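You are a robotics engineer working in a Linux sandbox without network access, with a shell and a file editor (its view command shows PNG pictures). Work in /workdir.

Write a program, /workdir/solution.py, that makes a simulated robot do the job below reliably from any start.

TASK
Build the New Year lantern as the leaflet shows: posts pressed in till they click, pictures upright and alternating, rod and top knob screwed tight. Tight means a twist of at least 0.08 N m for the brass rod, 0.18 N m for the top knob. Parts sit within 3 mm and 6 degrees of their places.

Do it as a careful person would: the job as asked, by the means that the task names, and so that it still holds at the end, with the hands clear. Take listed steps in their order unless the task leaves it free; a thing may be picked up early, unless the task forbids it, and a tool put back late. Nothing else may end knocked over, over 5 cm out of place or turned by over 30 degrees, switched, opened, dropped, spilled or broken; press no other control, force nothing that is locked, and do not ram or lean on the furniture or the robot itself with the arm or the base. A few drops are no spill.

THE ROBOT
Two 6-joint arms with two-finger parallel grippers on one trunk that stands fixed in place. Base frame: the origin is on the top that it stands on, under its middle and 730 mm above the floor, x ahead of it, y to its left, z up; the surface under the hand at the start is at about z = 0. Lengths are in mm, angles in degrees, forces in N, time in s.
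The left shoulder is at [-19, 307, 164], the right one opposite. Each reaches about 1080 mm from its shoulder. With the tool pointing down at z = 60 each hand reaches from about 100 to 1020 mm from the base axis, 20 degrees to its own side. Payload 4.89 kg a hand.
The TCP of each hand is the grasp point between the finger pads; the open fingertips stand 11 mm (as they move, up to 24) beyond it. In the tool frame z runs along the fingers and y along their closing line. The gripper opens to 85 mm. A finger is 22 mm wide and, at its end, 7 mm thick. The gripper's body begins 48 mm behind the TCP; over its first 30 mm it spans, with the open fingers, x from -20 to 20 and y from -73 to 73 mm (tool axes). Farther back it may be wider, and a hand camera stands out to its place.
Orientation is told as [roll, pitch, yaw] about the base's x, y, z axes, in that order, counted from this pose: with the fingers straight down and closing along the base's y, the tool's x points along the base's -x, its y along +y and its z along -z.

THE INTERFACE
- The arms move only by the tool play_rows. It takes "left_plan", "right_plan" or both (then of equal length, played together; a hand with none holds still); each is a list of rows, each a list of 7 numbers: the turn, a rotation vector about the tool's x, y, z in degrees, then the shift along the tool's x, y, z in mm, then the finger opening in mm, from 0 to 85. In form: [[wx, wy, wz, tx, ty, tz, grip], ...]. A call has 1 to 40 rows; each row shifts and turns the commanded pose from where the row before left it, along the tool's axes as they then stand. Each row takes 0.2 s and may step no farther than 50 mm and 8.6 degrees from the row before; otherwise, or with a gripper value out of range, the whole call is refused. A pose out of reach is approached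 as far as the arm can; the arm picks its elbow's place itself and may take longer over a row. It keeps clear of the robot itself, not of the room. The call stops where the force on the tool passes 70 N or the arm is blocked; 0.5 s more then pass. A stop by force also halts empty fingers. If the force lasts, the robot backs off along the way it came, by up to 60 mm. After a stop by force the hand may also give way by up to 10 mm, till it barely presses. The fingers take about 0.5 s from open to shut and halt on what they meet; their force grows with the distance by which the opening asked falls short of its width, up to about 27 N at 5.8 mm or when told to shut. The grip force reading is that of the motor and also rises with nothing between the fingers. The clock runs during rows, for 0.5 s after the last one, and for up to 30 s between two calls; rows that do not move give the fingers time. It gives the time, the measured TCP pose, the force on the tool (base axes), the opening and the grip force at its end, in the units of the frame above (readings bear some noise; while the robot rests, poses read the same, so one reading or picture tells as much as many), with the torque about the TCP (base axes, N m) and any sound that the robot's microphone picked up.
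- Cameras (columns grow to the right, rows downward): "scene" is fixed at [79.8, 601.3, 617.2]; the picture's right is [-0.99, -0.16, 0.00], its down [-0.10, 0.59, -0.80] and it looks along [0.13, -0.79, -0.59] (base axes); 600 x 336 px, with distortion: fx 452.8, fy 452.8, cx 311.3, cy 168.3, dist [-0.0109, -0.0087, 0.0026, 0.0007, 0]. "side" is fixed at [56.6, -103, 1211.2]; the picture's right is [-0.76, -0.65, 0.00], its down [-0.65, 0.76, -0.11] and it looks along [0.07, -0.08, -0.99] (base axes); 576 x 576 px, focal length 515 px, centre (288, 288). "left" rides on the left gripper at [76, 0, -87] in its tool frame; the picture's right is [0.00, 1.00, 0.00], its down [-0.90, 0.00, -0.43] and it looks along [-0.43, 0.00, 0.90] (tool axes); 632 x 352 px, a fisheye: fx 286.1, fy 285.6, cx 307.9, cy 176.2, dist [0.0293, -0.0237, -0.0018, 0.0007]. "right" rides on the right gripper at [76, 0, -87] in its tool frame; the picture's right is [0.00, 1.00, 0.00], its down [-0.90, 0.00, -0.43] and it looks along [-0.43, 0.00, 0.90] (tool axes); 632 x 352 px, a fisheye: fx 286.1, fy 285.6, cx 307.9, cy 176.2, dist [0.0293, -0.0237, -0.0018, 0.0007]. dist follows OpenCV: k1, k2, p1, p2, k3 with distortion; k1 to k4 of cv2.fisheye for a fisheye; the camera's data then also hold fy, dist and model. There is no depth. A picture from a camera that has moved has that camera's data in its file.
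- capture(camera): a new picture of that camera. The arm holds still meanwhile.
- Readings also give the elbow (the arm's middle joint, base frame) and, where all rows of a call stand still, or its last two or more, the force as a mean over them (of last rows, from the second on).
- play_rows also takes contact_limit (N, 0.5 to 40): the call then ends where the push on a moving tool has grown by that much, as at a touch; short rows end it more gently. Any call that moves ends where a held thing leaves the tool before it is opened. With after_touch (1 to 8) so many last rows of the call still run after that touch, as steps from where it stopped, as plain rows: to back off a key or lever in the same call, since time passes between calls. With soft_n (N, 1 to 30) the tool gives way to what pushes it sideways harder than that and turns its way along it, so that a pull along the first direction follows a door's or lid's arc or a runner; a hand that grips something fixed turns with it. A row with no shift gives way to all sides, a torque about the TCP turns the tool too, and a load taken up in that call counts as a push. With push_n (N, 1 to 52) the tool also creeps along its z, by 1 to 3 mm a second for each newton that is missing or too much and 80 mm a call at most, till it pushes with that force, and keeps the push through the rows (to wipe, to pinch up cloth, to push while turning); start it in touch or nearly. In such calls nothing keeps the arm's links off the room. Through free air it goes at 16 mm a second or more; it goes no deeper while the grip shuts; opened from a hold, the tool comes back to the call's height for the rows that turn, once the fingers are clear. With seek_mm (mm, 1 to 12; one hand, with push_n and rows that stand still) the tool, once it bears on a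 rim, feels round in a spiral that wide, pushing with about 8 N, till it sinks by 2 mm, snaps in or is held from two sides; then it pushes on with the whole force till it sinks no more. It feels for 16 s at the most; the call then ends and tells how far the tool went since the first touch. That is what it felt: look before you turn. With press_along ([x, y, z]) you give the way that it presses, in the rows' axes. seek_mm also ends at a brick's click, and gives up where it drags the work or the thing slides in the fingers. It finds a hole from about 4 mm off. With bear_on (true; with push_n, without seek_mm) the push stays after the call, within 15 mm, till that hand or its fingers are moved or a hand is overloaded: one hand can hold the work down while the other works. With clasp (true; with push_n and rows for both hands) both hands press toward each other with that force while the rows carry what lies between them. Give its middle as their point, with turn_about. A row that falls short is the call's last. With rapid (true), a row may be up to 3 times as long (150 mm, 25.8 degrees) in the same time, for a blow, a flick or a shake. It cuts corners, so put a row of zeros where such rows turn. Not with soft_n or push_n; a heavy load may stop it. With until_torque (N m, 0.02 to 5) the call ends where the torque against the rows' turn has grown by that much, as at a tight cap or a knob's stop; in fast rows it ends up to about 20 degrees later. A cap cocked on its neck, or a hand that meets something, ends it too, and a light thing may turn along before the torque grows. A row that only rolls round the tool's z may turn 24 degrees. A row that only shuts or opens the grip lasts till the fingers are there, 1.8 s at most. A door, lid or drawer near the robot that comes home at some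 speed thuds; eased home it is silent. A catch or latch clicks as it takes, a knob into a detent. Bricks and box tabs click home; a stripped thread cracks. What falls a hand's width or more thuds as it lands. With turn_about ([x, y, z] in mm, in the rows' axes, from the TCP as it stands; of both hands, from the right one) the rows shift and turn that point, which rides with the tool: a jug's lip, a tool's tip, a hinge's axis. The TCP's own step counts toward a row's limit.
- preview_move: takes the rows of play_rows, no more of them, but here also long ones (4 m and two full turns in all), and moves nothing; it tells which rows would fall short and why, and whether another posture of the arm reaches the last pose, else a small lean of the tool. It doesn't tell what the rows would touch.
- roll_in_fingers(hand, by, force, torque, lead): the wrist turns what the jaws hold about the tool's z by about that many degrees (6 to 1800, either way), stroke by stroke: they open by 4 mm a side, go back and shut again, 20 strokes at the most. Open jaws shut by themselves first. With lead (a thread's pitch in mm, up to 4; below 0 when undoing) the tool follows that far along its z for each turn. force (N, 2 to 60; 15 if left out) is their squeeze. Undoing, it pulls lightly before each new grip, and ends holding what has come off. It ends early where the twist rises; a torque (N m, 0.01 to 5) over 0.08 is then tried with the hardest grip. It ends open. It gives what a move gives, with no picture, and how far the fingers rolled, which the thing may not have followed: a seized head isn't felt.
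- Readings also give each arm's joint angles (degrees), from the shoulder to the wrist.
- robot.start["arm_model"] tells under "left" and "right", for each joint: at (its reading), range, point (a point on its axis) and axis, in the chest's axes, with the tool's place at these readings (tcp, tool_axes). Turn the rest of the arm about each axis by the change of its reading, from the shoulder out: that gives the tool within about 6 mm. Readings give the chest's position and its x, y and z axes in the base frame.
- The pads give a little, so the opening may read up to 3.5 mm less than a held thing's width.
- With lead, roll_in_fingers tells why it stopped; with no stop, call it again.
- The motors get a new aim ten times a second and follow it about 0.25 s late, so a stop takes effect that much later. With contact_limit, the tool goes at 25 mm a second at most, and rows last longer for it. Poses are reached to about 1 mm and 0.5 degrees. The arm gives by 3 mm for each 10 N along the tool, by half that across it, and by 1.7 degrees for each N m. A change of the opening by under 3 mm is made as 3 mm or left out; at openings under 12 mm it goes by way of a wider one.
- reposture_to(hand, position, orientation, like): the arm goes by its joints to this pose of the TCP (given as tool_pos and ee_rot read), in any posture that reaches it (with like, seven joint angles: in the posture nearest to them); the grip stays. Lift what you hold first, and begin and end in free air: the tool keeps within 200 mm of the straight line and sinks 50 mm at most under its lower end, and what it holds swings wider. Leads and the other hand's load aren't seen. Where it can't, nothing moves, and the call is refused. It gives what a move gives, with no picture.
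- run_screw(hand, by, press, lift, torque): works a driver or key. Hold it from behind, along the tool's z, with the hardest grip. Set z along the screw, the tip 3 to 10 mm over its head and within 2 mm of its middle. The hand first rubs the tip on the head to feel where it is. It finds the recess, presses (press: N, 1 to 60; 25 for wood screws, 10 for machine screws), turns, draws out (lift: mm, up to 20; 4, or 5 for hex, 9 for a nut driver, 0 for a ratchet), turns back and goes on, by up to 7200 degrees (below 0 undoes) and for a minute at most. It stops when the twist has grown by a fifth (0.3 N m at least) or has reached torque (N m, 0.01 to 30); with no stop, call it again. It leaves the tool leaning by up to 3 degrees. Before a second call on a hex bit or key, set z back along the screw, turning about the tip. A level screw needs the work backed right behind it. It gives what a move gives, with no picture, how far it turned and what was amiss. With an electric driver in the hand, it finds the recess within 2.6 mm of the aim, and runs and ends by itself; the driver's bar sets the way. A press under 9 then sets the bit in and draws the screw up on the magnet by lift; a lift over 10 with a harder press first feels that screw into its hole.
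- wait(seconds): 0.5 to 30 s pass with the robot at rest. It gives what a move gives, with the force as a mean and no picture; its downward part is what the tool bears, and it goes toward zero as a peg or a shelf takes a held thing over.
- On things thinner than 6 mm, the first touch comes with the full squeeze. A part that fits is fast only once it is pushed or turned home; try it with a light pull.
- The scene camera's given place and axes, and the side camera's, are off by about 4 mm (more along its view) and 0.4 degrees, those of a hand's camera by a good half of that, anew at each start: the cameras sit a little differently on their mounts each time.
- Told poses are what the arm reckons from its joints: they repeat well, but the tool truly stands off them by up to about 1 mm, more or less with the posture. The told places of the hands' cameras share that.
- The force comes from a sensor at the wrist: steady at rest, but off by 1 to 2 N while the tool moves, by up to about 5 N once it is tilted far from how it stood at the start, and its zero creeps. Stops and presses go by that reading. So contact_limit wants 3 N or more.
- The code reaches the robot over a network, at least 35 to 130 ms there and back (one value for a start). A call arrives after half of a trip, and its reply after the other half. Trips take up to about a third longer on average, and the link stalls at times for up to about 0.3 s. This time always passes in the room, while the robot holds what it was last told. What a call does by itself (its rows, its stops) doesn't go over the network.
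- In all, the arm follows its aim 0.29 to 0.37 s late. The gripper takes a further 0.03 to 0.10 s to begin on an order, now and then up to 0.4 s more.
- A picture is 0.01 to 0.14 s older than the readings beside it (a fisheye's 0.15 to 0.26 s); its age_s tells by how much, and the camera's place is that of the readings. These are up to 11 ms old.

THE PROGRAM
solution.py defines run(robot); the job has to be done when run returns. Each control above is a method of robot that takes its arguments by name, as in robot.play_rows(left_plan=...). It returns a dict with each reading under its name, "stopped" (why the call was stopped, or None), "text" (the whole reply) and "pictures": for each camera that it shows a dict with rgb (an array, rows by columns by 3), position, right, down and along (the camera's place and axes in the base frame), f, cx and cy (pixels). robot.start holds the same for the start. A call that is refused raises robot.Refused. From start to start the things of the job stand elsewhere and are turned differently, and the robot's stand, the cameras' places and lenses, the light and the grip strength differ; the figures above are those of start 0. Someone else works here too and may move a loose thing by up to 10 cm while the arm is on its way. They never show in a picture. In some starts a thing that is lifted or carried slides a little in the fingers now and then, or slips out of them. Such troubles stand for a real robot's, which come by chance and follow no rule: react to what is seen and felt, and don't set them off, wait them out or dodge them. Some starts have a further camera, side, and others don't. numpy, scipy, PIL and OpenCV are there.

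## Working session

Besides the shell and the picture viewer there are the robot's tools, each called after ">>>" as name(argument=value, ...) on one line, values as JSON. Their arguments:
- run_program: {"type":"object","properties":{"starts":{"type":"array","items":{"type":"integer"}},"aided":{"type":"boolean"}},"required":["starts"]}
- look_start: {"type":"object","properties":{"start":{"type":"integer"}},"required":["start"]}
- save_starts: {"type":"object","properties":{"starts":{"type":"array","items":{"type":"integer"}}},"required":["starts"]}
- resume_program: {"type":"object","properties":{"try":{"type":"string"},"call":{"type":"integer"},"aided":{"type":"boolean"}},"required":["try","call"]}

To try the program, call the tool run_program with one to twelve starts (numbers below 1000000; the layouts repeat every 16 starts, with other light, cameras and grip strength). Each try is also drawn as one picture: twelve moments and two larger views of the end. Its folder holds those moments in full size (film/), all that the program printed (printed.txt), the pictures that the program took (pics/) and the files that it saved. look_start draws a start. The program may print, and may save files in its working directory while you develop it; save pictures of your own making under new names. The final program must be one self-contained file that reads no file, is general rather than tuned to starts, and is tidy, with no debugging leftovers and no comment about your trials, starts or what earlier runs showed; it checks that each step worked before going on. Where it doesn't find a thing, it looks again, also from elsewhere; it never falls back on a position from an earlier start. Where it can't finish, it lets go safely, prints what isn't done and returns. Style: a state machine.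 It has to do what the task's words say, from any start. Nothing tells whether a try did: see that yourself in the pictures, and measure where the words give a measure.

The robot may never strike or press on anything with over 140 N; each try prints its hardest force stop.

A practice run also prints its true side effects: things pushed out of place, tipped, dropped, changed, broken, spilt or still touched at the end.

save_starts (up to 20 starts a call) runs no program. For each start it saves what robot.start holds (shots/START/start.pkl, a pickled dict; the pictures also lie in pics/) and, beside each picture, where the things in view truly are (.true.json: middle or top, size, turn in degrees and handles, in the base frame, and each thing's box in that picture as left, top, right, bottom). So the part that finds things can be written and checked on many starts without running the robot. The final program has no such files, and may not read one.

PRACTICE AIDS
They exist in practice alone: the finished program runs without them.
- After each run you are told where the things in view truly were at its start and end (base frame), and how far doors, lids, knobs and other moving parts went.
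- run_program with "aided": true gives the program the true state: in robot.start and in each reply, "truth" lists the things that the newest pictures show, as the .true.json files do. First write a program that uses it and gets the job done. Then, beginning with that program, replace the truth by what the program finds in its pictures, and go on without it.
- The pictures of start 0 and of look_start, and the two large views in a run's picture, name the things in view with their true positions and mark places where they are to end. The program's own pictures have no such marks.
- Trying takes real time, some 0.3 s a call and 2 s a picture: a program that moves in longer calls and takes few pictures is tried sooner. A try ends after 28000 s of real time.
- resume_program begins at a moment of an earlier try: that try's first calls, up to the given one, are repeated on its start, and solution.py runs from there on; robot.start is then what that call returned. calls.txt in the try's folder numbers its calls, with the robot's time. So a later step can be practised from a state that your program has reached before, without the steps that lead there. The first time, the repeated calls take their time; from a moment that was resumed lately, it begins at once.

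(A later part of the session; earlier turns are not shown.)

```bash
cd /workdir; sed -n 1000,1440p solution.py
```

```text
    def __init__(self, views, low=TABLE_LOW, high=TABLE_HIGH, step=4.0, levels=LEVELS):
        self.step, self.levels = step, levels
        self.places = np.dstack(np.meshgrid(*[np.arange(a, b, step) for a, b in zip(low, high)], indexing="ij"))
        self.weight = np.zeros((len(levels), *self.places.shape[:2]), np.float32)
        self.votes = np.zeros((*self.weight.shape, len(COLOURS)), np.float32)
        for view in views:
            self.add(view)

    def at_level(self, z):
        return np.dstack([self.places, np.full(self.places.shape[:2], z)])

    def add(self, view):
        for k, z in enumerate(self.levels):
            points = self.at_level(z)
            pixels = view.pixels(points)
            weight = view.shows(pixels) * np.minimum(1, 550 ** 2 / np.sum((points - view.camera.p) ** 2, 2))
            self.weight[k] += weight
            self.votes[k] += sample(view.colours, pixels) * weight[..., None]

    def share(self, level, colour):
        return self.votes[level] @ colour / (self.weight[level] + 0.2)

    def scores(self, members):
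        """For each place, how well these kinds, at these poses from it, agree with the colours."""
        reach = max(np.abs(pose(kind.skin)[:, :2]).max() for kind, pose in members) + 26
        line = np.arange(-math.ceil(reach / self.step), math.ceil(reach / self.step) + 1) * self.step
        window = np.dstack(np.meshgrid(line, line, [0.0], indexing="ij"))
        gaps = lambda kind, z: np.min([point_gaps(pose.inverse()(window + z * UP), kind.blocks)
                                       for other, pose in members if other is kind], 0).reshape(window.shape[:2])
        mean = lambda image, mask: cv2.filter2D(image, -1, (mask / max(1, mask.sum())).astype(np.float32),
                                                borderType=cv2.BORDER_CONSTANT)
        per_kind, nearest = [], np.full(window.shape[:2], math.inf)
        for kind in dict.fromkeys(kind for kind, _ in members):
            layers, areas = [], []
            for k, z in enumerate(self.levels):
                gap = gaps(kind, z)
                nearest = np.minimum(nearest, gap)
                if gap.min() < 0.5:
                    share = self.share(k, kind.colour)
                    layers.append(mean(share, gap < 1) - 0.7 * mean(share, (gap > 5) & (gap < 18)))
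                    areas.append(np.sum(gap < 1) ** 2)
            per_kind.append(np.average(layers, 0, areas))
        top = max(pose(kind.skin)[:, 2].max() for kind, pose in members)
        if top < 30 and reach < 60:
            per_kind[0] -= 0.5 * mean(self.share(self.levels.index(65), members[0][0].colour), nearest < 1)
        around = (nearest > 8) & (nearest < 26)
        wood = self.share(0, paint(wood=1))
        bare = mean(wood, around) / (mean(self.weight[0] / (self.weight[0] + 0.2), around) + 0.05)
        return np.mean(per_kind, 0) * ramp(bare, 0.1, 0.5 if top > 30 or reach > 60 else 0.8)

    def best(self, members, yaws=(0,), taken=NO_SOLIDS):
        """The pose on the table, off the taken places, at which the members agree best with the colours; its score."""
        allowed = (footprint_gaps(self.places.reshape(-1, 2), taken) > 4).reshape(self.places.shape[:2])
        found = []
        for yaw in yaws:
            scores = allowed * self.scores([(kind, flat((0, 0), yaw) @ pose) for kind, pose in members])
            at = np.unravel_index(scores.argmax(), scores.shape)
            found.append((flat(self.places[at], yaw), float(scores[at])))
        return max(found, key=lambda pair: pair[1])


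FAR = 2000.0


class Backdrop:
    """A view's verdict on places: for those of a colour that no known thing accounts for, against those without it."""

    def __init__(self, view, things, clutter, colour):
        self.view, self.eye = view, view.camera.p
        self.depth, worth = np.full(view.open.shape, FAR, np.float32), np.ones(view.open.shape, np.float32)
        for corners in clutter:
            cv2.fillConvexPoly(worth, cv2.convexHull(view.pixels(corners).astype(np.int32)), 0.4)
        for thing in things:
            corners, into = view.pixels(thing.points), thing.pose.inverse()
            low, high = np.clip([corners.min(0) - 8, corners.max(0) + 8], 0, view.open.shape[::-1]).astype(int)
            columns, rows = np.mgrid[low[0]:high[0], low[1]:high[1]].reshape(2, -1)
            ends = self.eye + FAR * view.rays(np.c_[columns, rows])
            behind = cover(into(ends), into(self.eye), thing.kind.blocks, 2.5)
            self.depth[rows, columns] = np.minimum(self.depth[rows, columns], FAR * (1 - behind))
            if thing.kind not in (RACK, STAND):
                worth[rows[behind > 0], columns[behind > 0]] = 0.3
        own = np.minimum(view.colours @ colour, 1)
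        self.layers = np.dstack([own * worth - 0.5 * (1 - own), view.open, self.depth]).astype(np.float32)

    def verdicts(self, points):
        """The verdict on each point, and whether it is in sight."""
        verdict, shown, depth = np.moveaxis(sample(self.layers, self.view.pixels(points), cv2.INTER_NEAREST), -1, 0)
        seen = shown * (np.linalg.norm(points - self.eye, axis=-1) < depth + 6)
        return np.stack([verdict * seen, seen])

    def leads(self, count, draw):
        """The eye's place and a ray through a pixel that speaks for the thing, so many times."""
        odds = (np.maximum(self.layers[..., 0], 0) ** 2 * self.view.open).ravel().astype(float) + 1e-9
        rows, columns = np.unravel_index(draw.choice(len(odds), count, p=odds / odds.sum()), self.view.open.shape)
        return np.c_[np.tile(self.eye, (count, 1)), self.view.rays(np.c_[columns, rows])]


def likely_poses(backdrops, solids, rests, yaws, tumble, centre, reach):
    """The few poses near the centre in which these solids agree best with the backdrops.

    Poses are drawn from the rests, turned by an angle within yaws; with tumble, half of them also lean any way by
    about so many degrees and may lie on top of other things. The best are then improved by small random steps.
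    """
    draw = np.random.default_rng(0)
    size = np.hypot(solids[:, 4], solids[:, 5]) + solids[:, 6] + 14
    cloud = draw.uniform(vec((solids[:, :2] - size[:, None]).min(0), solids[:, 7].min() - 14),
                         vec((solids[:, :2] + size[:, None]).max(0), solids[:, 8].max() + 14), (20000, 3))
    gaps = point_gaps(cloud, solids)
    body, halo = cloud[gaps < -0.7][:32], cloud[(gaps > 5) & (gaps < 14)][:16]
    middle = body.mean(0)
    probes = np.vstack([body, halo]) - middle

    def scores(places, axes, leaning):
        points = places[:, None] + probes @ axes.transpose(0, 2, 1)
        verdicts, seen = sum(backdrop.verdicts(points) for backdrop in backdrops)
        score = (verdicts[:, :32].mean(1) - 0.4 * verdicts[:, 32:].mean(1)) / (seen[:, :32].mean(1) + 1)
        sunk, beyond = points[:, :32, 2].min(1) < 0, np.linalg.norm((places - centre)[:, :2], axis=1) > reach
        return score - 0.05 * leaning - sunk - beyond

    leads = np.vstack([backdrop.leads(60000 // len(backdrops), draw) for backdrop in backdrops])
    count = len(leads)
    leaning = (draw.random(count) < 0.5) & (tumble > 0)
    chosen = draw.integers(0, len(rests), count)
    axes = turn(draw.normal(0, tumble, (count, 3)) * leaning[:, None]) @ turn(np.outer(draw.uniform(*yaws, count), UP))
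    axes = axes @ np.array([rest.R for rest in rests])[chosen]
    lifted = draw.exponential(25, count) * (draw.random(count) < 0.6) - (probes[:32] @ axes[:, 2].T).min(0) + 2
    heights = np.where(leaning, lifted, vec(*[rest(middle)[2] for rest in rests])[chosen])
    anchors = np.einsum("nij,nj->ni", axes, probes[draw.integers(0, 32, count)])
    places = leads[:, :3] + leads[:, 3:] * ((heights + anchors[:, 2] - leads[:, 2]) / leads[:, 5])[:, None] - anchors
    near = np.flatnonzero(np.linalg.norm((places - centre)[:, :2], axis=1) < reach)[:25000]
    if not len(near):
        return []
    kept = near[np.argsort(-scores(places[near], axes[near], leaning[near]))[:120]]
    places, axes, leaning = places[kept], axes[kept], leaning[kept]
    for step in 9 * 0.78 ** np.arange(10):
        free = np.where(leaning[:, None], 1, (1, 1, 0, 0, 0, 1))
        changes = draw.normal(0, step, (12, len(places), 6)) * free * (np.arange(12) > 0)[:, None, None]
        tried = places + changes[..., :3], turn(changes[..., 3:].reshape(-1, 3)).reshape(12, -1, 3, 3) @ axes
        merits = scores(tried[0].reshape(-1, 3), tried[1].reshape(-1, 3, 3), np.tile(leaning, 12)).reshape(12, -1)
        best = merits.argmax(0), np.arange(len(places))
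        places, axes = tried[0][best], tried[1][best]
    found = []
    for k in np.argsort(-merits[best]):
        if len(found) < 4 and all(norm(places[k] - places[other]) > 15 for other in found):
            found.append(k)
    return [Pose(places[k] - axes[k] @ middle, axes[k]) for k in found]


# ---------------------------------------------------------------- looking

TABLE_SPOTS = np.array([(x, y, 20) for x in range(-60, 700, 40) for y in range(-1100, 320, 40)], float)
HULL_STEP, HULL_LEVELS = 20.0, vec(12, 35, 65, 100, 140, 185, 235, 290)
GOOD_FIT = 0.45

# A fitted pose, the share of the outline that lies on edges there, the share of the body that has the right colour,
# and whether that is enough to believe it.
Sighting = collections.namedtuple("Sighting", "pose on_edges tone good")


def convincing(kind, on_edges, tone):
    if kind in (RACK, STAND):
        return on_edges > 0.34
    if tone is None:
        return on_edges > GOOD_FIT
    return tone > 0.1 and on_edges > max(0.15 if kind is POST else 0.3, 0.62 - 0.55 * tone)


def likeness(views, points, colour, blockers):
    """The share of the points that have this colour in the views, or None where they are out of sight."""
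    shares = vec([], *[sample(view.colours, view.pixels(points))[in_sight(view, points, blockers)] @ colour
                       for view in views])
    return float(np.minimum(shares, 1).mean()) if len(shares) > 3 else None


def upright_lead(views, thing, blockers):
    """How much more a pane or a post looks right way round at its pose than the other way, from -1 to 1."""
    if thing.kind is POST:
        tip, past = (likeness(views, thing.pose(points), POST.colour, blockers) for points in (PIN_TIP, PAST_FOOT))
        return (0.5 if tip is None else tip) - (0.5 if past is None else past)
    leads, weights = [0.0], [0.03]
    for view in views if thing.kind in PANES else ():
        side = thing.pose.R[:, 1] @ unit(view.camera.p - thing.pose(thing.kind.middle))
        points = thing.pose(PANE_FACE + (0, math.copysign(2, side), 0))
        seen, heights = in_sight(view, points, blockers), PANE_FACE[:, 2]
        if abs(side) > 0.15 and seen.mean() > 0.4:
            red, green, _ = sample(view.tones, view.pixels(points)).T + 0.05
            paint_on = np.maximum(green / red - np.median((green / red)[seen]), 0)
            paint_on /= paint_on[seen].mean() + 1e-4
            top, bottom = (np.mean(vec(paint_on[seen & end], [0.4] * 20)) for end in (heights > 92, heights < 34))
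            leads.append(np.clip(1.5 * (top - bottom), -1, 1))
            weights.append(abs(side) * seen.mean() ** 2)
    return float(np.average(leads, weights=weights))


def onto_bands(view, pose):
    """A held post's pose, shifted and swivelled between the fingers to where the view clearly shows its gold bands."""
    axis, centres, shifts = pose.R[:, 2], pose(np.outer(POST_BANDS, UP)), np.linspace(-20, 20, 161)
    front = unit(np.cross(view.tool.R[:, 1], axis))
    front *= math.copysign(1, front @ (view.camera.p - pose.p))
    arc = np.array([7 * turn(angle * axis) @ front for angle in range(-40, 41, 10)])
    for centre in centres:
        spots = centre + arc + np.add.outer((-2.7, 0, 2.7), shifts)[..., None, None] * front
        behind, on, ahead = sample(view.tones, view.pixels(spots)).mean(2) @ (0, 1, -1)
        ridge = (on - np.maximum(behind, ahead)) * np.exp(-(shifts / 22) ** 2)
        if ridge.max() > 0.015 and 0.15 < unit(view.camera.p - centre - 7 * front) @ front < 0.82:
            centre += shifts[ridge.argmax()] * front
    found = unit(centres[1] - centres[0])
    return Pose(centres[0] - POST_BANDS[0] * found, turn(np.degrees(np.cross(axis, found))) @ pose.R)


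def sight(view, camera, spots, blockers):
    """How well a hand camera at this pose would see each spot, from 0 to 1."""
    rays, centres = spots - camera.p, blockers[:, :3] - camera.p
    away = np.linalg.norm(rays, axis=1)
    along = unit(rays) @ centres.T
    passing = np.sum(centres ** 2, 1) - along ** 2
    covered = np.any((passing < blockers[:, 3] ** 2) & (along > 0) & (along < away[:, None]), 1)
    return view.shows(view.pixels(spots, camera)) * ~covered * np.minimum(1, -rays[:, 2] / away * (520 / away) ** 2)


def vantages(swings, count=900):
    """Joint angles that hold the hand high over the table."""
    draw = np.random.default_rng(0).uniform
    for _ in range(count):
        lift, bend = draw(-25, 40), draw(25, 115)
        q = vec(swings[int(draw(0, len(swings)))], lift, 0, bend, lift + bend + draw(-55, 45), draw(45, 135),
                draw(-160, 160))
        points, tool = chain(q)
        if 380 < tool.p[2] < 680 and (points[5] - ARM_BASE) @ heading(q[0]) > 130:
            yield q


def arm_bulk(q):
    return np.vstack([PEDESTAL, arm_balls(chain(q)[0])[:-5]])


def clutter_seen(views, known):
    """Solids for what stands on the table besides the known things: all that no view looks past to bare wood."""
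    cells = np.dstack(np.meshgrid(*[np.arange(a, b, HULL_STEP) for a, b in zip(TABLE_LOW + 20, TABLE_HIGH + (0, 300))],
                                  indexing="ij"))
    points = np.stack([np.dstack([cells, np.full(cells.shape[:2], z)]) for z in HULL_LEVELS])
    free = np.zeros(points.shape[:3], bool)
    for view in views:
        wood = cv2.erode(((view.colours[..., 0] > 0.4) * view.open).astype(np.uint8), np.ones((5, 5), np.uint8))
        free |= sample(wood, view.pixels(points), cv2.INTER_NEAREST) > 0
    height = vec(0, HULL_LEVELS + 15)[np.cumprod(~free, 0).sum(0)]
    ground = points[0].reshape(-1, 3)
    footprints = np.vstack([known, solid(ARM_BASE, 0, SHOULDER_SWEEP), solid((0, 0), 0, 70)])
    height[footprint_gaps(ground, footprints).reshape(height.shape) < 38] = 0
    table = np.flatnonzero(free[0][(cells[:, 0, 0] > 100) & (cells[:, 0, 0] < 520)].mean(0) > 0.4)
    edge = cells[0, table.min(), 1] - HULL_STEP
    height[:, :table.min() + 3] = 0
    labels, _ = ndimage.label(height)
    height[np.bincount(labels.ravel())[labels] < 4] = 0
    height = ndimage.maximum_filter(height, 2)[1::2, 1::2]
    centres = cells[1::2, 1::2] - HULL_STEP / 2
    solids = [solid(centres[at], height[at], 0, (HULL_STEP, HULL_STEP)) for at in zip(*np.nonzero(height))]
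    return np.vstack(solids + [solid((300, edge - 500), 12, 0, (600, 500))]), edge


class Eye:
    """Takes pictures with the hand cameras, and finds and measures things in them."""

    def __init__(self, arm, world):
        self.arm, self.world = arm, world
        self.mount = CAMERA_MOUNT
        self.lens = View(arm.robot.start["pictures"]["right"], arm.tool)

    def snap(self, hand="right"):
        picture = self.arm.robot.capture(camera=hand)["pictures"][hand]
        reply = self.arm.reply
        view = View(picture, read_tool(reply, hand), reply[hand + "_finger_gap"],
                    self.mount if hand == "right" else CAMERA_MOUNT)
        left_arm = arm_bulk(vec(reply["left_joint angles"])) * (1, -1, 1, 1)
        view.hide(np.vstack([MAST, arm_bulk(self.arm.joints), left_arm]))
        return view

    def look_round(self, count, seen, swings=None, interest=1.0):
        """Views from the high places that add most to what has been seen of the table's spots."""
        room = self.arm.room()
        least = vec(22, -math.inf if swings is not None else 10, 8)
        swings = np.arange(-120.0, 70, 10) if swings is None else swings
        places = np.array([q for q in vantages(swings) if np.all(room(q) > least)]).reshape(-1, 7)
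        sights = np.array([sight(self.lens, tool_at(q) @ CAMERA_MOUNT, TABLE_SPOTS,
                                 np.vstack([self.world.fixed, arm_bulk(q)])) for q in places])
        untried, views = np.ones(len(places), bool), []
        while len(views) < count and untried.any():
            gain = (interest * np.exp(-seen) * (1 - np.exp(-sights))).sum(1)
            best = np.argmax(untried * (gain + 1e-6) / (900 + np.abs(places - self.arm.joints).max(1)))
            way = find_route(self.arm.joints, places[best], room, tries=0)
            if way is None and abs(places[best, 0] - self.arm.joints[0]) > 5:
                untried &= places[:, 0] != places[best, 0]
            untried[best] = False
            if way is not None and self.arm.follow(way):
                views.append(self.snap())
                seen += sights[best]
        return views

    def look_at(self, point, distance, yaw=None, lean=0.0):
        """A view of the point from about this far, yaw and lean, or from as near to that as there is room."""
        room, now = self.arm.room(), self.arm.joints
        sides = (-0.9, 0.9) if self.arm.held and self.arm.held.kind.radius > 27 else (0,)
        options, turns, leans = [], range(-180, 180, 20), (0, -20, -40, 20, 40)
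        for turned, leant, away, aside in itertools.product(turns, leans, (1, 1.3, 1.7), sides):
            axes = tool_axes(turned + (yaw or 0), lean + leant)
            camera = Pose(R=axes) @ CAMERA_MOUNT
            q = joints_for(Pose(point - camera.p - away * distance * camera.R @ unit(vec(aside, 0, 1)), axes))
            if q is not None:
                change = np.abs(q - now).max() / 4 if yaw is None else abs(turned)
                options.append((change + 1.5 * abs(leant) + 100 * away, q))
        fitting = (q for _, q in sorted(options, key=lambda option: option[0]) if np.all(room(q) > (18, 6, 5))
                   and sight(self.lens, tool_at(q) @ CAMERA_MOUNT, point[None], arm_bulk(q))[0] > 0)
        for q in itertools.islice(fitting, 12):
            way = find_route(self.arm.joints, q, room, tries=0)
            if way is not None and self.arm.follow(way):
                return self.snap()
        return None

    def look_about(self, point, distance, stances=((0, 1, 0), (110, 1, -15), (220, 1, 0))):
        """Views of the point, each from a stance: a turn from where the hand is, a share of the distance, a lean."""
        yaw, way = bearing(-self.arm.tool.R[:, 0]), 1 if self.arm.joints[6] > 0 else -1
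        views = [self.look_at(point, share * distance, yaw + way * turned, lean) for turned, share, lean in stances]
        return [view for view in views if view]

    def shape_of(self, members):
        """The outline function of some things together, in the frame of the first."""
        if len(members) == 1:
            return members[0].kind.outline
        seats = [members[0].pose.inverse() @ thing.pose for thing in members]
        solids = np.vstack([thing.solids(seat) for thing, seat in zip(members, seats)])

        def shape(eye):
            outline = np.vstack([moved(seat, thing.kind.outline(seat.inverse()(eye)))
                                 for thing, seat in zip(members, seats)])
            return outline[~hidden(outline[:, :3], eye, solids)]

        return shape

    def blockers(self, members, views):
        """The solids of the other things that may hide these."""
        solids, middle = self.world.known(members), members[0].pose.p
        reach = max(norm((view.camera.p - middle)[:2]) for view in views) + 110
        return solids[footprint_gaps(middle[None], solids, nearest=False)[0] < reach]

    def sighting(self, views, members, shifts, turns, slack):
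        """Fits the pose of the first of some things, near where it is thought to be, to the views."""
        thing, shape, blockers = members[0], self.shape_of(members), self.blockers(members, views)
        pose = search_outline(views, shape, thing.pose, shifts, turns, blockers)
        pose, on_edges, _ = fit_outline(views, shape, pose, slack, blockers)
        tone = likeness(views, pose(thing.kind.core), thing.kind.colour, blockers) if len(members) == 1 else None
        return Sighting(pose, on_edges, tone, convincing(thing.kind, on_edges, tone))

    def measure(self, views, thing, shifts=disc(0), turns=(0,), slack=None):
        """Looks for a thing, with all that it holds, near where it should be; notes where it is if it is found."""
        seen = self.sighting(views, self.world.group(thing), shifts, turns, thing.slack if slack is None else slack)
        if seen.good:
            thing.put(seen.pose, thing.holder)
        return seen

    def confirm(self, view, thing, *search, **options):
        """Measures a thing that has to be there; of one that has just been searched for, a trace will do."""
        believed, thing.just_found = thing.just_found, False
        seen = self.measure([view], thing, *search, **options)
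        if not (seen.good or believed and (seen.tone is None or max(seen.tone, seen.on_edges) > 0.2)):
            raise Missing(thing)

    def fits(self, views, members, start):
        """Sightings of some things near a rough pose: resting on the table, if that is close, and as they seem."""
        thing, kind = members[0], members[0].kind
        thing.put(kind.flipped(start) if kind is TUBE and start.tilt > 90 else start)
        turns = range(-30, 30, 3) if kind.fold == 6 else range(-6, 7, 2)
        shifts = disc(0.45 * kind.radius, 2.5) if kind.radius > 60 else disc(8, 1.3)
        free = self.sighting(views, members, shifts, turns, vec(6, 6, 6, 6, 6, 6 * bool(kind.fold))).pose
        rest = kind.resting(free, 10)
        for variant in [rest] * bool(rest) + [free] * (not kind.resting(free)):
            thing.put(variant)
            yield self.sighting(views, members, disc(4 * (variant is rest)), (0,), thing.slack), variant is rest

    def candidates(self, views, thing, centre, reach, guesses):
        """Sightings of a thing, however it lies, within reach of the centre, with their merits; the best first."""
        kind, members, last = thing.kind, self.world.group(thing), thing.pose
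        others = [other for other in self.world.things if other.pose and other not in members]
        thing.put(Pose())
        coloured = [member for member in members if member.kind not in (RACK, STAND)] or members
        colour = np.max([member.kind.colour for member in coloured], 0)
        clutter = [skin_of(vec(block[:7], 0, block[8])) for block in self.world.clutter[:-1] if last]
        backdrops = [Backdrop(view, others, clutter, colour) for view in views]
        body = np.vstack([member.pose(member.kind.core) for member in coloured])
        if kind in (RACK, STAND) or len(members) > 1:
            drawn = [Pose()], last.yaw + vec(-28, 28) * (kind is not BASE), 0
        else:
            drawn = [Pose(), kind.lying or Pose()] + [ON_EDGE] * (kind in PANES), (0, 360), 90 if kind.lying else 15
        poses = likely_poses(backdrops, np.vstack([member.solids() for member in coloured]), *drawn, centre, reach)
        around = self.world.known(members)
        twins = [other.pose(kind.middle) for other in others if other.kind.blocks is kind.blocks]

        def rated(start):
            for seen, rests in self.fits(views, members, start):
                thing.put(seen.pose)
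                verdict, shown = sum(backdrop.verdicts(seen.pose(body)) for backdrop in backdrops).mean(1)
                gap = point_gaps(thing.points, around).min()
                sunk = max(0, -gap - 3) * (rests or start not in guesses)
                unseen = seen.tone is None and len(members) == 1
                doubt = 0.03 * sunk + 0.2 * (gap > 10 and not rests) + 0.5 * (seen.pose.tilt > 135 or unseen)
                doubt += any(norm(seen.pose(kind.middle) - twin) < 10 for twin in twins)
                doubt -= 0.25 * (kind in (RACK, STAND))  # their wood hardly stands out from the table's
                lead = upright_lead(views, thing, self.blockers(members, views))
                yield seen.on_edges + 0.8 * verdict / (shown + 0.3) + 0.3 * lead - doubt, seen

        found = sorted((pair for start in poses + guesses for pair in rated(start)), key=lambda pair: -pair[0])
        if kind.lying and kind is not TUBE:
            found += [pair for _, seen in found[:4] for pair in rated(kind.flipped(seen.pose))]
        found.sort(key=lambda pair: -pair[0])
        thing.put(last)
        return found

    def finds(self, thing, guesses):
        """Poses of a thing that hold up from close by, with their merits: near where it was last, then anywhere."""
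        kind, last, covered = thing.kind, thing.pose, np.zeros(len(TABLE_SPOTS))
        centre, views = (last(kind.middle) if last else ARM_BASE) * (1, 1, 0), []
        self.world.haunt(thing, guesses)
        for reach in (230, 450, FAR) if last else (FAR, FAR):
            thing.put(last)
            near = 0.02 + (np.linalg.norm(TABLE_SPOTS - centre, axis=1) < reach)
            views += self.look_about(centre, 380) if reach < 300 else self.look_round(5, covered, None, near)
            leads = []
            for merit, far in self.candidates(views, thing, centre, reach, guesses) if views else ():
                apart = all(norm(far.pose(kind.middle) - other.pose(kind.middle)) > 40 for _, other in leads)
                if apart and (far.tone is None or far.tone > 0.2):
                    leads.append((merit, far))
            self.world.haunt(thing, [far.pose for _, far in leads[:3]])
            for merit, seen in leads[:2]:
                middle = seen.pose(kind.middle)
                thing.put(seen.pose)
                close = self.look_about(middle, 200 + kind.radius)
                if len(close) > 1:
                    near_by = [seen.pose] + [guess for guess in guesses if norm(guess(kind.middle) - middle) < 60]
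                    merit, seen = self.candidates(close, thing, middle, 40, near_by)[0]
                if seen.good and seen.on_edges > 0.4:
                    yield merit, seen.pose
```

```bash
cd /workdir; sed -n 1440,1840p solution.py
```

```text
                    yield merit, seen.pose

    def search(self, thing, guesses):
        """Finds a thing anew, and looks on while the best find leaves a doubt; tells whether it found it."""
        best = (0.7, None)
        for find in self.finds(thing, guesses):
            best = max(best, find, key=lambda pair: pair[0])
            if best[0] > 0.95:
                break
        thing.put(best[1])
        thing.just_found = best[1] is not None
        return thing.just_found

    def settle_on(self, views, thing):
        """Lays a roughly placed thing on its edges in several far views."""
        members = self.world.group(thing)
        shape, blockers = self.shape_of(members), self.world.known(members)
        views = sorted((view for view in views if view.shows(view.pixels(thing.pose(thing.kind.skin))).mean() > 0.6),
                       key=lambda view: norm(view.camera.p - thing.pose.p))[:4]
        if views:
            pose = search_outline(views, shape, thing.pose, disc(18, 2), range(-10, 11, 2), blockers)
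            thing.put(fit_outline(views, shape, pose, thing.slack, blockers, (3, 2))[0])

    def align(self, views, base):
        """Fits the camera's place on the hand to views of the base, which stands on the table."""
        shifts = np.vstack([disc(18, 1.5) + z * UP for z in (-10, -5, 0, 5, 10)])
        self.confirm(views[0], base, shifts, range(-8, 9, 2), slack=vec(8, 8, 6, 0, 0, 8))
        base.put(flat(base.pose.p, base.pose.yaw))
        pose, on_edges, mount = fit_outline(views, BASE.outline, base.pose, base.slack, self.blockers([base], views),
                                            (9, 9, 6, 4, 3, 2, 2), vec(3, 3, 4, 0.5, 0.5, 0.5))
        if on_edges < GOOD_FIT:
            raise Missing(base)
        base.put(pose)
        self.mount = mount

    def calibrate(self, base):
        """Looks at the base from all round and aligns the camera; tells whether there was room for enough views."""
        self.arm.opening = 85.0
        views = self.look_about(base.pose((0, 0, BASE_TOP)), 190, (
            (0, 1, 0), (80, 1.6, 0), (160, 1, -20), (240, 1, 0), (240, 1.2, -55), (300, 1.05, 25), (40, 1.2, -50)))
        if len(views) > 1:
            self.align(views, base)
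        return len(views) > 4


# ---------------------------------------------------------------- choosing grips

PAD = np.array([(x, 0, z) for x in np.linspace(-11, 11, 12) for z in np.linspace(-36, 0, 19)])
ANY_YAW = [flat((0, 0), yaw) for yaw in range(0, 360, 15)]
ANY_LEAN = (0, 15, -15, 30, -30, 45, -45, -60)
SIDE_LEANS = (45, -45, 60, -60, 30, -30, 0)
TOW_LEANS = (0, -25, 25, -40, 40, -50, 50)
COMFORT = vec(7, 14, 12)
BACK_OFF = 55.0
SHOVES = (45, 85, 125)
# The rack's slots are open at their ends, so a pane can only turn the rack on the spot or pull it along its length.
PANE_STEPS = (flat((0, 16)), flat((0, -16)), flat((0, 0), 10), flat((0, 0), -10))
ALL_STEPS = (*PANE_STEPS, flat((16, 0)), flat((-16, 0)))


def lengthwise(kind, *heights):
    """Places along a part that lies, named by their heights on it when it stands."""
    return [flat((kind.height / 2 - z, 0), yaw) for z in heights for yaw in (0, 180)]


def crosswise(*ys):
    return [flat((0, y), yaw) for y in ys for yaw in (-90, 90)]


# How to take a part that rests so: its width there, the heights between which the pads lie, the places and leans
# of the hand, and how much wider than the part the fingers open.
Hold = collections.namedtuple("Hold", "kinds width low top places leans spare rest", defaults=[Pose()])
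HOLDS = [
    Hold([BASE], 8, 27.5, 37, ANY_YAW, ANY_LEAN, 26),
    Hold([ROD], 14, 118, 155, ANY_YAW, ANY_LEAN[:-1], 18),
    Hold([RING], 58, 1.5, 10, ANY_YAW, (-60, -66, -54, 0, 30, -30), 18),
    Hold([TUBE], 55, 32, 70, ANY_YAW, (-60, -66, -54, 45, 55, 0, 25, -25, -42), 20),
    Hold([POST], 14, 68, 101, ANY_YAW, ANY_LEAN[:-1], 14),
    Hold([CROWN], 34.6, 1.5, 10, [side_place(k) @ turned for k in range(6) for turned in ANY_YAW[::12]],
         (-33, 33, -42, 42, -24, 24), 14),
    Hold(PANES, 4, 105, 126, ANY_YAW[::12], (-20, 20, -28, 28, -36, 36, -45, 45), 11),
    Hold([ROOF], 33, 44.5, 56, ANY_YAW, ANY_LEAN, 20),
    Hold([JADE], 30, 1.5, 10, ANY_YAW, ANY_LEAN, 20),
    Hold([KNOB], 28, 2, 16, ANY_YAW, ANY_LEAN, 20),
    Hold([STAND], 78, 3, 20, crosswise(-74, 74), TOW_LEANS, 7),
    Hold([RACK], 62, 10, 30, crosswise(-72, -36, 0, 36, 72), TOW_LEANS, 16)]
FALLEN_HOLDS = [
    Hold([ROD], 14, 1.2, 10, lengthwise(ROD, 95), SIDE_LEANS, 14, ROD.lying),
    Hold([TUBE], 55, 15.5, 32, lengthwise(TUBE, 45), SIDE_LEANS, 20, TUBE.lying),
    Hold([POST], 14, 1.2, 10, lengthwise(POST, 84, 55, 28), SIDE_LEANS, 14, POST.lying),
    Hold([KNOB], 28, 2, 18, lengthwise(KNOB, 18, 8), SIDE_LEANS, 20, KNOB.lying),
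    Hold(PANES, 52, 0.5, 4, lengthwise(BLOSSOM, 95, 63, 118), SIDE_LEANS, 14, BLOSSOM.lying),
    Hold(PANES, 4, 36, 52, lengthwise(BLOSSOM, 105, 70), SIDE_LEANS, 14, ON_EDGE)]

Grip = collections.namedtuple("Grip", "tool width opening cost")
Move = collections.namedtuple("Move", "grip goal way_in way_out merit")
Tow = collections.namedtuple("Tow", "handle grip way_in path")
Shove = collections.namedtuple("Shove", "thing tool way_in stroke way_out")


def tow_path(start, steps, linked, lack):
    """A short chain of linked poses, made of these steps, to one that lacks nothing; or None."""
    queue, seen = [(0, 0, 0, [start], None)], {(0, 0, 0)}
    while queue and len(seen) < 3000:
        *_, cost, path, last = heapq.heappop(queue)
        for step in steps:
            pose = path[-1] @ step
            cell = tuple(np.rint(vec((pose.p - start.p)[:2], wrap(pose.yaw - start.yaw)) / 10))
            fresh = cell not in seen
            seen.add(cell)
            if fresh and linked(path[-1], pose):
                spent, left = cost + (1 if step is last else 3), lack(pose)
                if left <= 0:
                    return path + [pose]
                heapq.heappush(queue, (spent + left / 10, len(seen), spent, path + [pose], step))
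    return None


def pinch(place, low, top, lean, width):
    """The tool pose whose pads reach down to low and have the place in the middle of what they touch below top."""
    axes = tool_axes(place.yaw, lean)
    pad = (PAD + fingertip(width) * UP) @ axes.T
    floor = pad[:, 2].min()
    touching = pad[pad[:, 2] < floor + top - low]
    return Pose(vec(place.p[:2] - touching[:, :2].mean(0), low - floor), axes)


def symmetries(kind):
    return ANY_YAW[::len(ANY_YAW) // kind.fold] if kind.fold else ANY_YAW


@functools.cache
def upright_grips(kind):
    """The ways to take a part that stands upright, as tool poses in its own frame."""
    return [Grip(pinch(place, hold.low, hold.top, lean, hold.width), hold.width, hold.width + hold.spare, 0.04 * rank)
            for hold in HOLDS if kind in hold.kinds for place in hold.places for rank, lean in enumerate(hold.leans)]


@functools.cache
def fallen_grips(kind):
    """The same for a part that has fallen over."""
    grips = []
    for hold in (hold for hold in FALLEN_HOLDS if kind in hold.kinds):
        for (spot, place), (rank, lean) in itertools.product(enumerate(hold.places), enumerate(hold.leans)):
            tool = hold.rest.inverse() @ pinch(place, hold.low, hold.top, lean, hold.width)
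            if solid_gaps(placed(tool, HAND_BODY), kind.blocks).min() > 3:
                grips += [Grip(turned @ tool, hold.width, hold.width + hold.spare, 0.04 * rank + 0.12 * (spot // 2))
                          for turned in symmetries(kind)]
    return grips


@functools.cache
def pokes():
    """Tool poses, leaning every way, whose shut fingertips just touch the table at the origin."""
    tips = hand_balls(0)[len(HAND_BODY):]
    leans = [vec(0, 0, 0)] + [lean * heading(towards) for lean in (20, 40, 58) for towards in range(0, 360, 20)]
    tools = [Pose(R=turn(lean) @ tool_axes(yaw)) for lean in leans for yaw in range(0, 360, 45)]
    return [tool - vec(tool((fingertip(0) - 6) * UP)[:2], (tool(tips[:, :3])[:, 2] - tips[:, 3]).min())
            for tool in tools]


def from_above(tool, grip):
    """Whether the hand points down, with its fingers about level and clear of the table."""
    if tool.R[2, 2] > -0.3 or abs(tool.R[2, 1]) > 0.5:
        return False
    corner = vec(-11, -grip.opening / 2 - 7) @ np.abs(tool.R[2, :2]) + fingertip(grip.width) * tool.R[2, 2]
    return tool.p[2] + corner > 0.2


def grips_on(thing):
    pose, kind = thing.pose, thing.kind
    grips = upright_grips(kind) * (pose.tilt < 75) + fallen_grips(kind) * (pose.tilt > 15)
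    return [grip for grip in grips if from_above(pose @ grip.tool, grip)]


def pose_key(pose):
    return np.rint(np.append(pose.p, 100 * pose.R) + 0.123).astype(int).tobytes()


def alike(a, b):
    return norm(a.p - b.p) < 25 and np.trace(a.R.T @ b.R) > 2.94


class Planner:
    """Chooses how to take a thing so that it can also be put where it has to go."""

    def __init__(self, arm, world):
        self.arm, self.world = arm, world
        self.failed = []

    def judge(self, opening, ignore):
        """A function that tells how comfortably the hand gets through some tool poses; below 0 it doesn't."""
        room, known = self.world.room(opening, ignore=ignore), {}
        low, high = self.world.swing_range(self.arm.joints[0], ignore)

        def comfort(tool):
            key = pose_key(tool)
            if key not in known:
                q = joints_for(tool)
                barred = q is None or not low < q[0] < high or any(alike(tool, bad) for bad in self.failed)
                known[key] = -1.0 if barred else float(np.min((room(q) - (0.5, 2, 0)) / COMFORT))
            return known[key]

        def merit(tools):
            values = []
            for tool in tools:
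                values.append(min(comfort(tool), 2.0))
                if values[-1] < 0:
                    return -1.0
            return min(*values, 1.0) + 0.15 * np.mean(values)

        return merit

    @staticmethod
    def way(tool, merit, up):
        """The merit of going straight up from the tool pose and of the better way to back off, and that way."""
        straight = [tool + z * UP for z in np.linspace(5, up, 2 + int(up / 45))]
        if joints_for(tool - 4 * UP) is None or merit(straight) < 0:
            return -1.0, UP
        return max(((merit(straight + [tool + along * s for s in (BACK_OFF / 2, BACK_OFF)]), along)
                    for along in (UP, -tool.R[:, 2])), key=lambda pair: pair[0])

    def lift(self, thing):
        """How far a thing has to go straight up to come free of what it stands in or on."""
        points, solids = np.vstack([thing.points, thing.pose.p]), self.world.known(self.world.group(thing))
        under = footprint_gaps(points, solids, nearest=False) < 0
        return 20 + (solids[:, 8] - points[:, 2:])[under].max(initial=0)

    def judges(self, thing, grips):
        return {opening: self.judge(opening, self.world.group(thing)) for opening in {grip.opening for grip in grips}}

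    def placings(self, thing, goals, rise, upright, grips):
        """The moves that bring the thing, once held, down from rise above one of the goals; the best first."""
        judges, known, moves = self.judges(thing, grips), {}, []
        for grip, goal in itertools.product(grips, goals):
            tool, merit = goal @ grip.tool, judges[grip.opening]
            if not from_above(tool, grip) or upright and tool.R[2, 2] > -0.999:
                continue
            key = (grip.opening, pose_key(tool))
            if key not in known:
                value, way_out = self.way(tool, merit, rise)
                if upright and value >= 0:
                    rolled = [Pose(tool.p + 5 * UP, yawed(angle) @ tool.R) for angle in range(-100, 101, 20)]
                    value = min(value, merit(rolled))
                known[key] = (value - abs(joints_for(tool + 5 * UP)[6]) / 1200, way_out) if value >= 0 else None
            if known[key]:
                moves.append(Move(grip, goal, UP, known[key][1], max(0.0, known[key][0])))
        return sorted(moves, key=lambda move: -move.merit)

    def takings(self, thing):
        """The grips by which the thing can be lifted, each with its merit and the way to come at it."""
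        grips, pose, lift = grips_on(thing), thing.pose, self.lift(thing)
        judges = self.judges(thing, grips)
        takings = [(grip, *self.way(pose @ grip.tool, judges[grip.opening], lift)) for grip in grips]
        return [taking for taking in takings if taking[1] >= 0]

    def access(self, thing, other, pose):
        """The merit of the best way to lift a thing, were some loose thing at this pose; below 0 there is none."""
        start = other.pose
        other.put(pose)
        merits = [merit for _, merit, _ in self.takings(thing)]
        other.put(start)
        return max(merits, default=-1.0)

    def moves(self, thing, goals, rise, upright=False):
        """The moves that lift the thing and bring it down from rise above one of the goals; the best first."""
        if thing is self.arm.held:
            return self.placings(thing, goals, rise, upright, [self.arm.grip._replace(tool=thing.seat.inverse())])
        takings, moves = {grip: (merit, way_in) for grip, merit, way_in in self.takings(thing)}, []
        for move in self.placings(thing, goals, rise, upright, list(takings)):
            taking, way_in = takings[move.grip]
            merit = 0.7 * min(taking, move.merit) + 0.15 * (taking + move.merit)
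            moves.append(move._replace(way_in=way_in, merit=merit * (1 - move.grip.cost)))
        return sorted(moves, key=lambda move: -move.merit)

    def reaches(self, tool, opening):
        """Whether there is a plain route from where the arm is to this tool pose."""
        return find_route(self.arm.joints, joints_for(tool), self.world.room(opening), tries=0) is not None

    def passable(self, thing, moves, rise):
        """The best of the moves for which there are routes to the thing and with it to the goal, or None."""
        held, lift, rejected = thing is self.arm.held, self.lift(thing), []
        for move in moves:
            taking, giving = thing.pose @ move.grip.tool, move.goal @ move.grip.tool
            if len(rejected) > 24:
                break
            if any(alike(tool, bad) for bad in rejected for tool in (taking, giving)):
                continue
            room = self.world.room_holding(thing, move.grip.tool.inverse(), move.grip.width)
            lifted = self.arm.joints if held else joints_for(taking + lift * UP)
            if not held and not self.reaches(taking + BACK_OFF * move.way_in, move.grip.opening):
                rejected.append(taking)
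            elif find_route(lifted, joints_for(giving + rise * UP), room, tries=0) is None:
                rejected.append(giving)
            else:
                return move
        return None

    def pushes(self, thing, wanted):
        """The ways and lengths that a thing is free to slide, each with what it gains for taking the wanted one."""
        pose, points, others = thing.pose, thing.points, self.world.solids(self.world.group(thing))
        for way, length in itertools.product(map(heading, range(0, 360, 20)), SHOVES):
            gaps = [point_gaps(points + along * way, others).min() for along in np.arange(0, length + 16, 10)]
            if min(gaps) > min(gaps[0], 3) - 3:
                gain = self.access(wanted, thing, pose + length * way) + min(gaps[-1], 60) / 100 - length / 200
                yield gain - 0.7 * (thing is not wanted), thing, way, length

    def shove(self, wanted, neighbours):
        """How the shut fingertips push a thing, or a neighbour that hinders, so that it is better taken; or None."""
        things = [wanted] + [thing for thing in neighbours if self.access(wanted, thing, None) >= 0]
        pushes = sorted((push for thing in things for push in self.pushes(thing, wanted)), key=lambda push: -push[0])
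        coming = self.judge(0, ())
        for _, thing, way, length in pushes:
            middle, pushing = thing.pose(thing.kind.middle), self.judge(0, self.world.group(thing))
            back = ((thing.points - middle) @ way).min() - 18
            behind, stroke, options = vec((middle + back * way)[:2], max(1.0, middle[2] - 9)), (length + 9) * way, []
            for tool in (poke + behind for poke in pokes()):
                merit, way_in = self.way(tool, coming, 10)
                if merit >= 0:
                    end, way_out = self.way(tool + stroke, pushing, 10)
                    merit = min(merit, end, pushing([tool + share * stroke for share in (0.25, 0.5, 0.75)]))
                if merit >= 0:
                    options.append((merit - 0.2 * tool.R[2, 2], Shove(thing, tool, way_in, stroke, way_out)))
            for _, shove in sorted(options, key=lambda option: -option[0])[:6]:
                if self.reaches(shove.tool + BACK_OFF * shove.way_in, 0):
                    return shove
        return None

    def tow(self, holder, handles, lack, table_edge, ignore=()):
        """How to slide a holder by one of the handles to a pose that lacks nothing, were some things out of the way.

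        Where no one grip gets it there, this is the first leg of the way. None where there is no way.
        """
        start, group, opening = holder.pose, self.world.group(holder), upright_grips(handles[0].kind)[0].opening
        steps = ALL_STEPS if holder in handles else PANE_STEPS
        others = np.vstack([self.world.solids([*group, *ignore]), solid((0, 0), 0, 62), solid(ARM_BASE, 0, 85),
                            solid((300, table_edge - 470), 0, 0, (600, 500))])
        others = others[footprint_gaps(start.p[None], others, nearest=False)[0] < 420]
        rim = holder.kind.skin[holder.kind.skin[:, 2] == 0]
        least = min(6.0, footprint_gaps(start(rim), others).min() - 1)
        towing = self.judge(opening, [*group, *ignore])
        riders = np.vstack([holder.kind.blocks] + [rider.solids(rider.seat) for rider in group[1:]])

        def clear(_, pose):
            return footprint_gaps(pose(rim), others).min() >= least

        def holds(tow, pose):
            tool = pose @ start.inverse() @ tow.handle.pose @ tow.grip.tool
            return (towing([tool, tool + BACK_OFF * UP]) >= 0 and
                    solid_gaps(arm_balls(chain(joints_for(tool))[0]), solids_at(pose, riders)).min() > 2)

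        def path_by(tows):
            linked = lambda a, b: clear(a, b) and any(holds(tow, b) and holds(tow, a) for tow in tows)
            return tow_path(start, steps, linked, lack)

        def reached(tow):
            return ignore or self.reaches(tow.handle.pose @ tow.grip.tool + BACK_OFF * tow.way_in, opening)

        def leg(tow, path):
            return tow._replace(path=list(itertools.takewhile(functools.partial(holds, tow), path)))

        free, rated = tow_path(start, steps, clear, lack), []
        for handle in handles if free else ():
            taking = self.judge(opening, [handle, *ignore])
            for grip in grips_on(handle):
                merit, way_in = self.way(handle.pose @ grip.tool, taking, 10)
                tow = Tow(handle, grip, way_in, None)
                rated.append((merit, merit + holds(tow, free[-1]) - norm(handle.pose.p - start.p) / 400, tow))
        takeable = [tow for merit, _, tow in sorted(rated, key=lambda entry: -entry[1]) if merit >= 0]
        for tow in filter(reached, takeable[:10 if steps is PANE_STEPS else 3]):
            path = path_by([tow])
            if path:
                return tow._replace(path=path)
        path = takeable and steps is ALL_STEPS and path_by([tow for *_, tow in rated])
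        legs = sorted((leg(tow, path) for tow in takeable if path), key=lambda tow: -len(tow.path))
        return next((tow for tow in legs if len(tow.path) > 1 and reached(tow)), None)


# ---------------------------------------------------------------- handling the parts

# A held part's place is less sure across the closing line than along it, so the nudges reach farther that way.
NUDGES = [reach * heading(40 * reach + 360 * k / count) * (1.8, 0.85, 0)
          for reach, count in ((0.7, 6), (1.4, 6), (2.2, 9), (3.1, 12)) for k in range(count)]
SLIDES = np.linspace(0 * UP, -20 * UP, 21)
HOVER = 24.0
# A picture hardly shows how far these parts have slid down in the fingers; a touch this far from their place does.
GAUGE_ASIDE = {ROD: 22, POST: 12, BLOSSOM: 10, BAMBOO: 10, KNOB: 8.5}


class Hand:
    """Takes, fits, presses and screws the parts."""

    def __init__(self, arm, eye, planner):
        self.arm, self.eye, self.planner, self.world = arm, eye, planner, arm.world
        self.doubt = 1.0

    def go(self, tool):
        try:
            self.arm.travel(tool)
        except Trouble as trouble:
            self.planner.failed += [] if isinstance(trouble, Missing) else [tool]
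```

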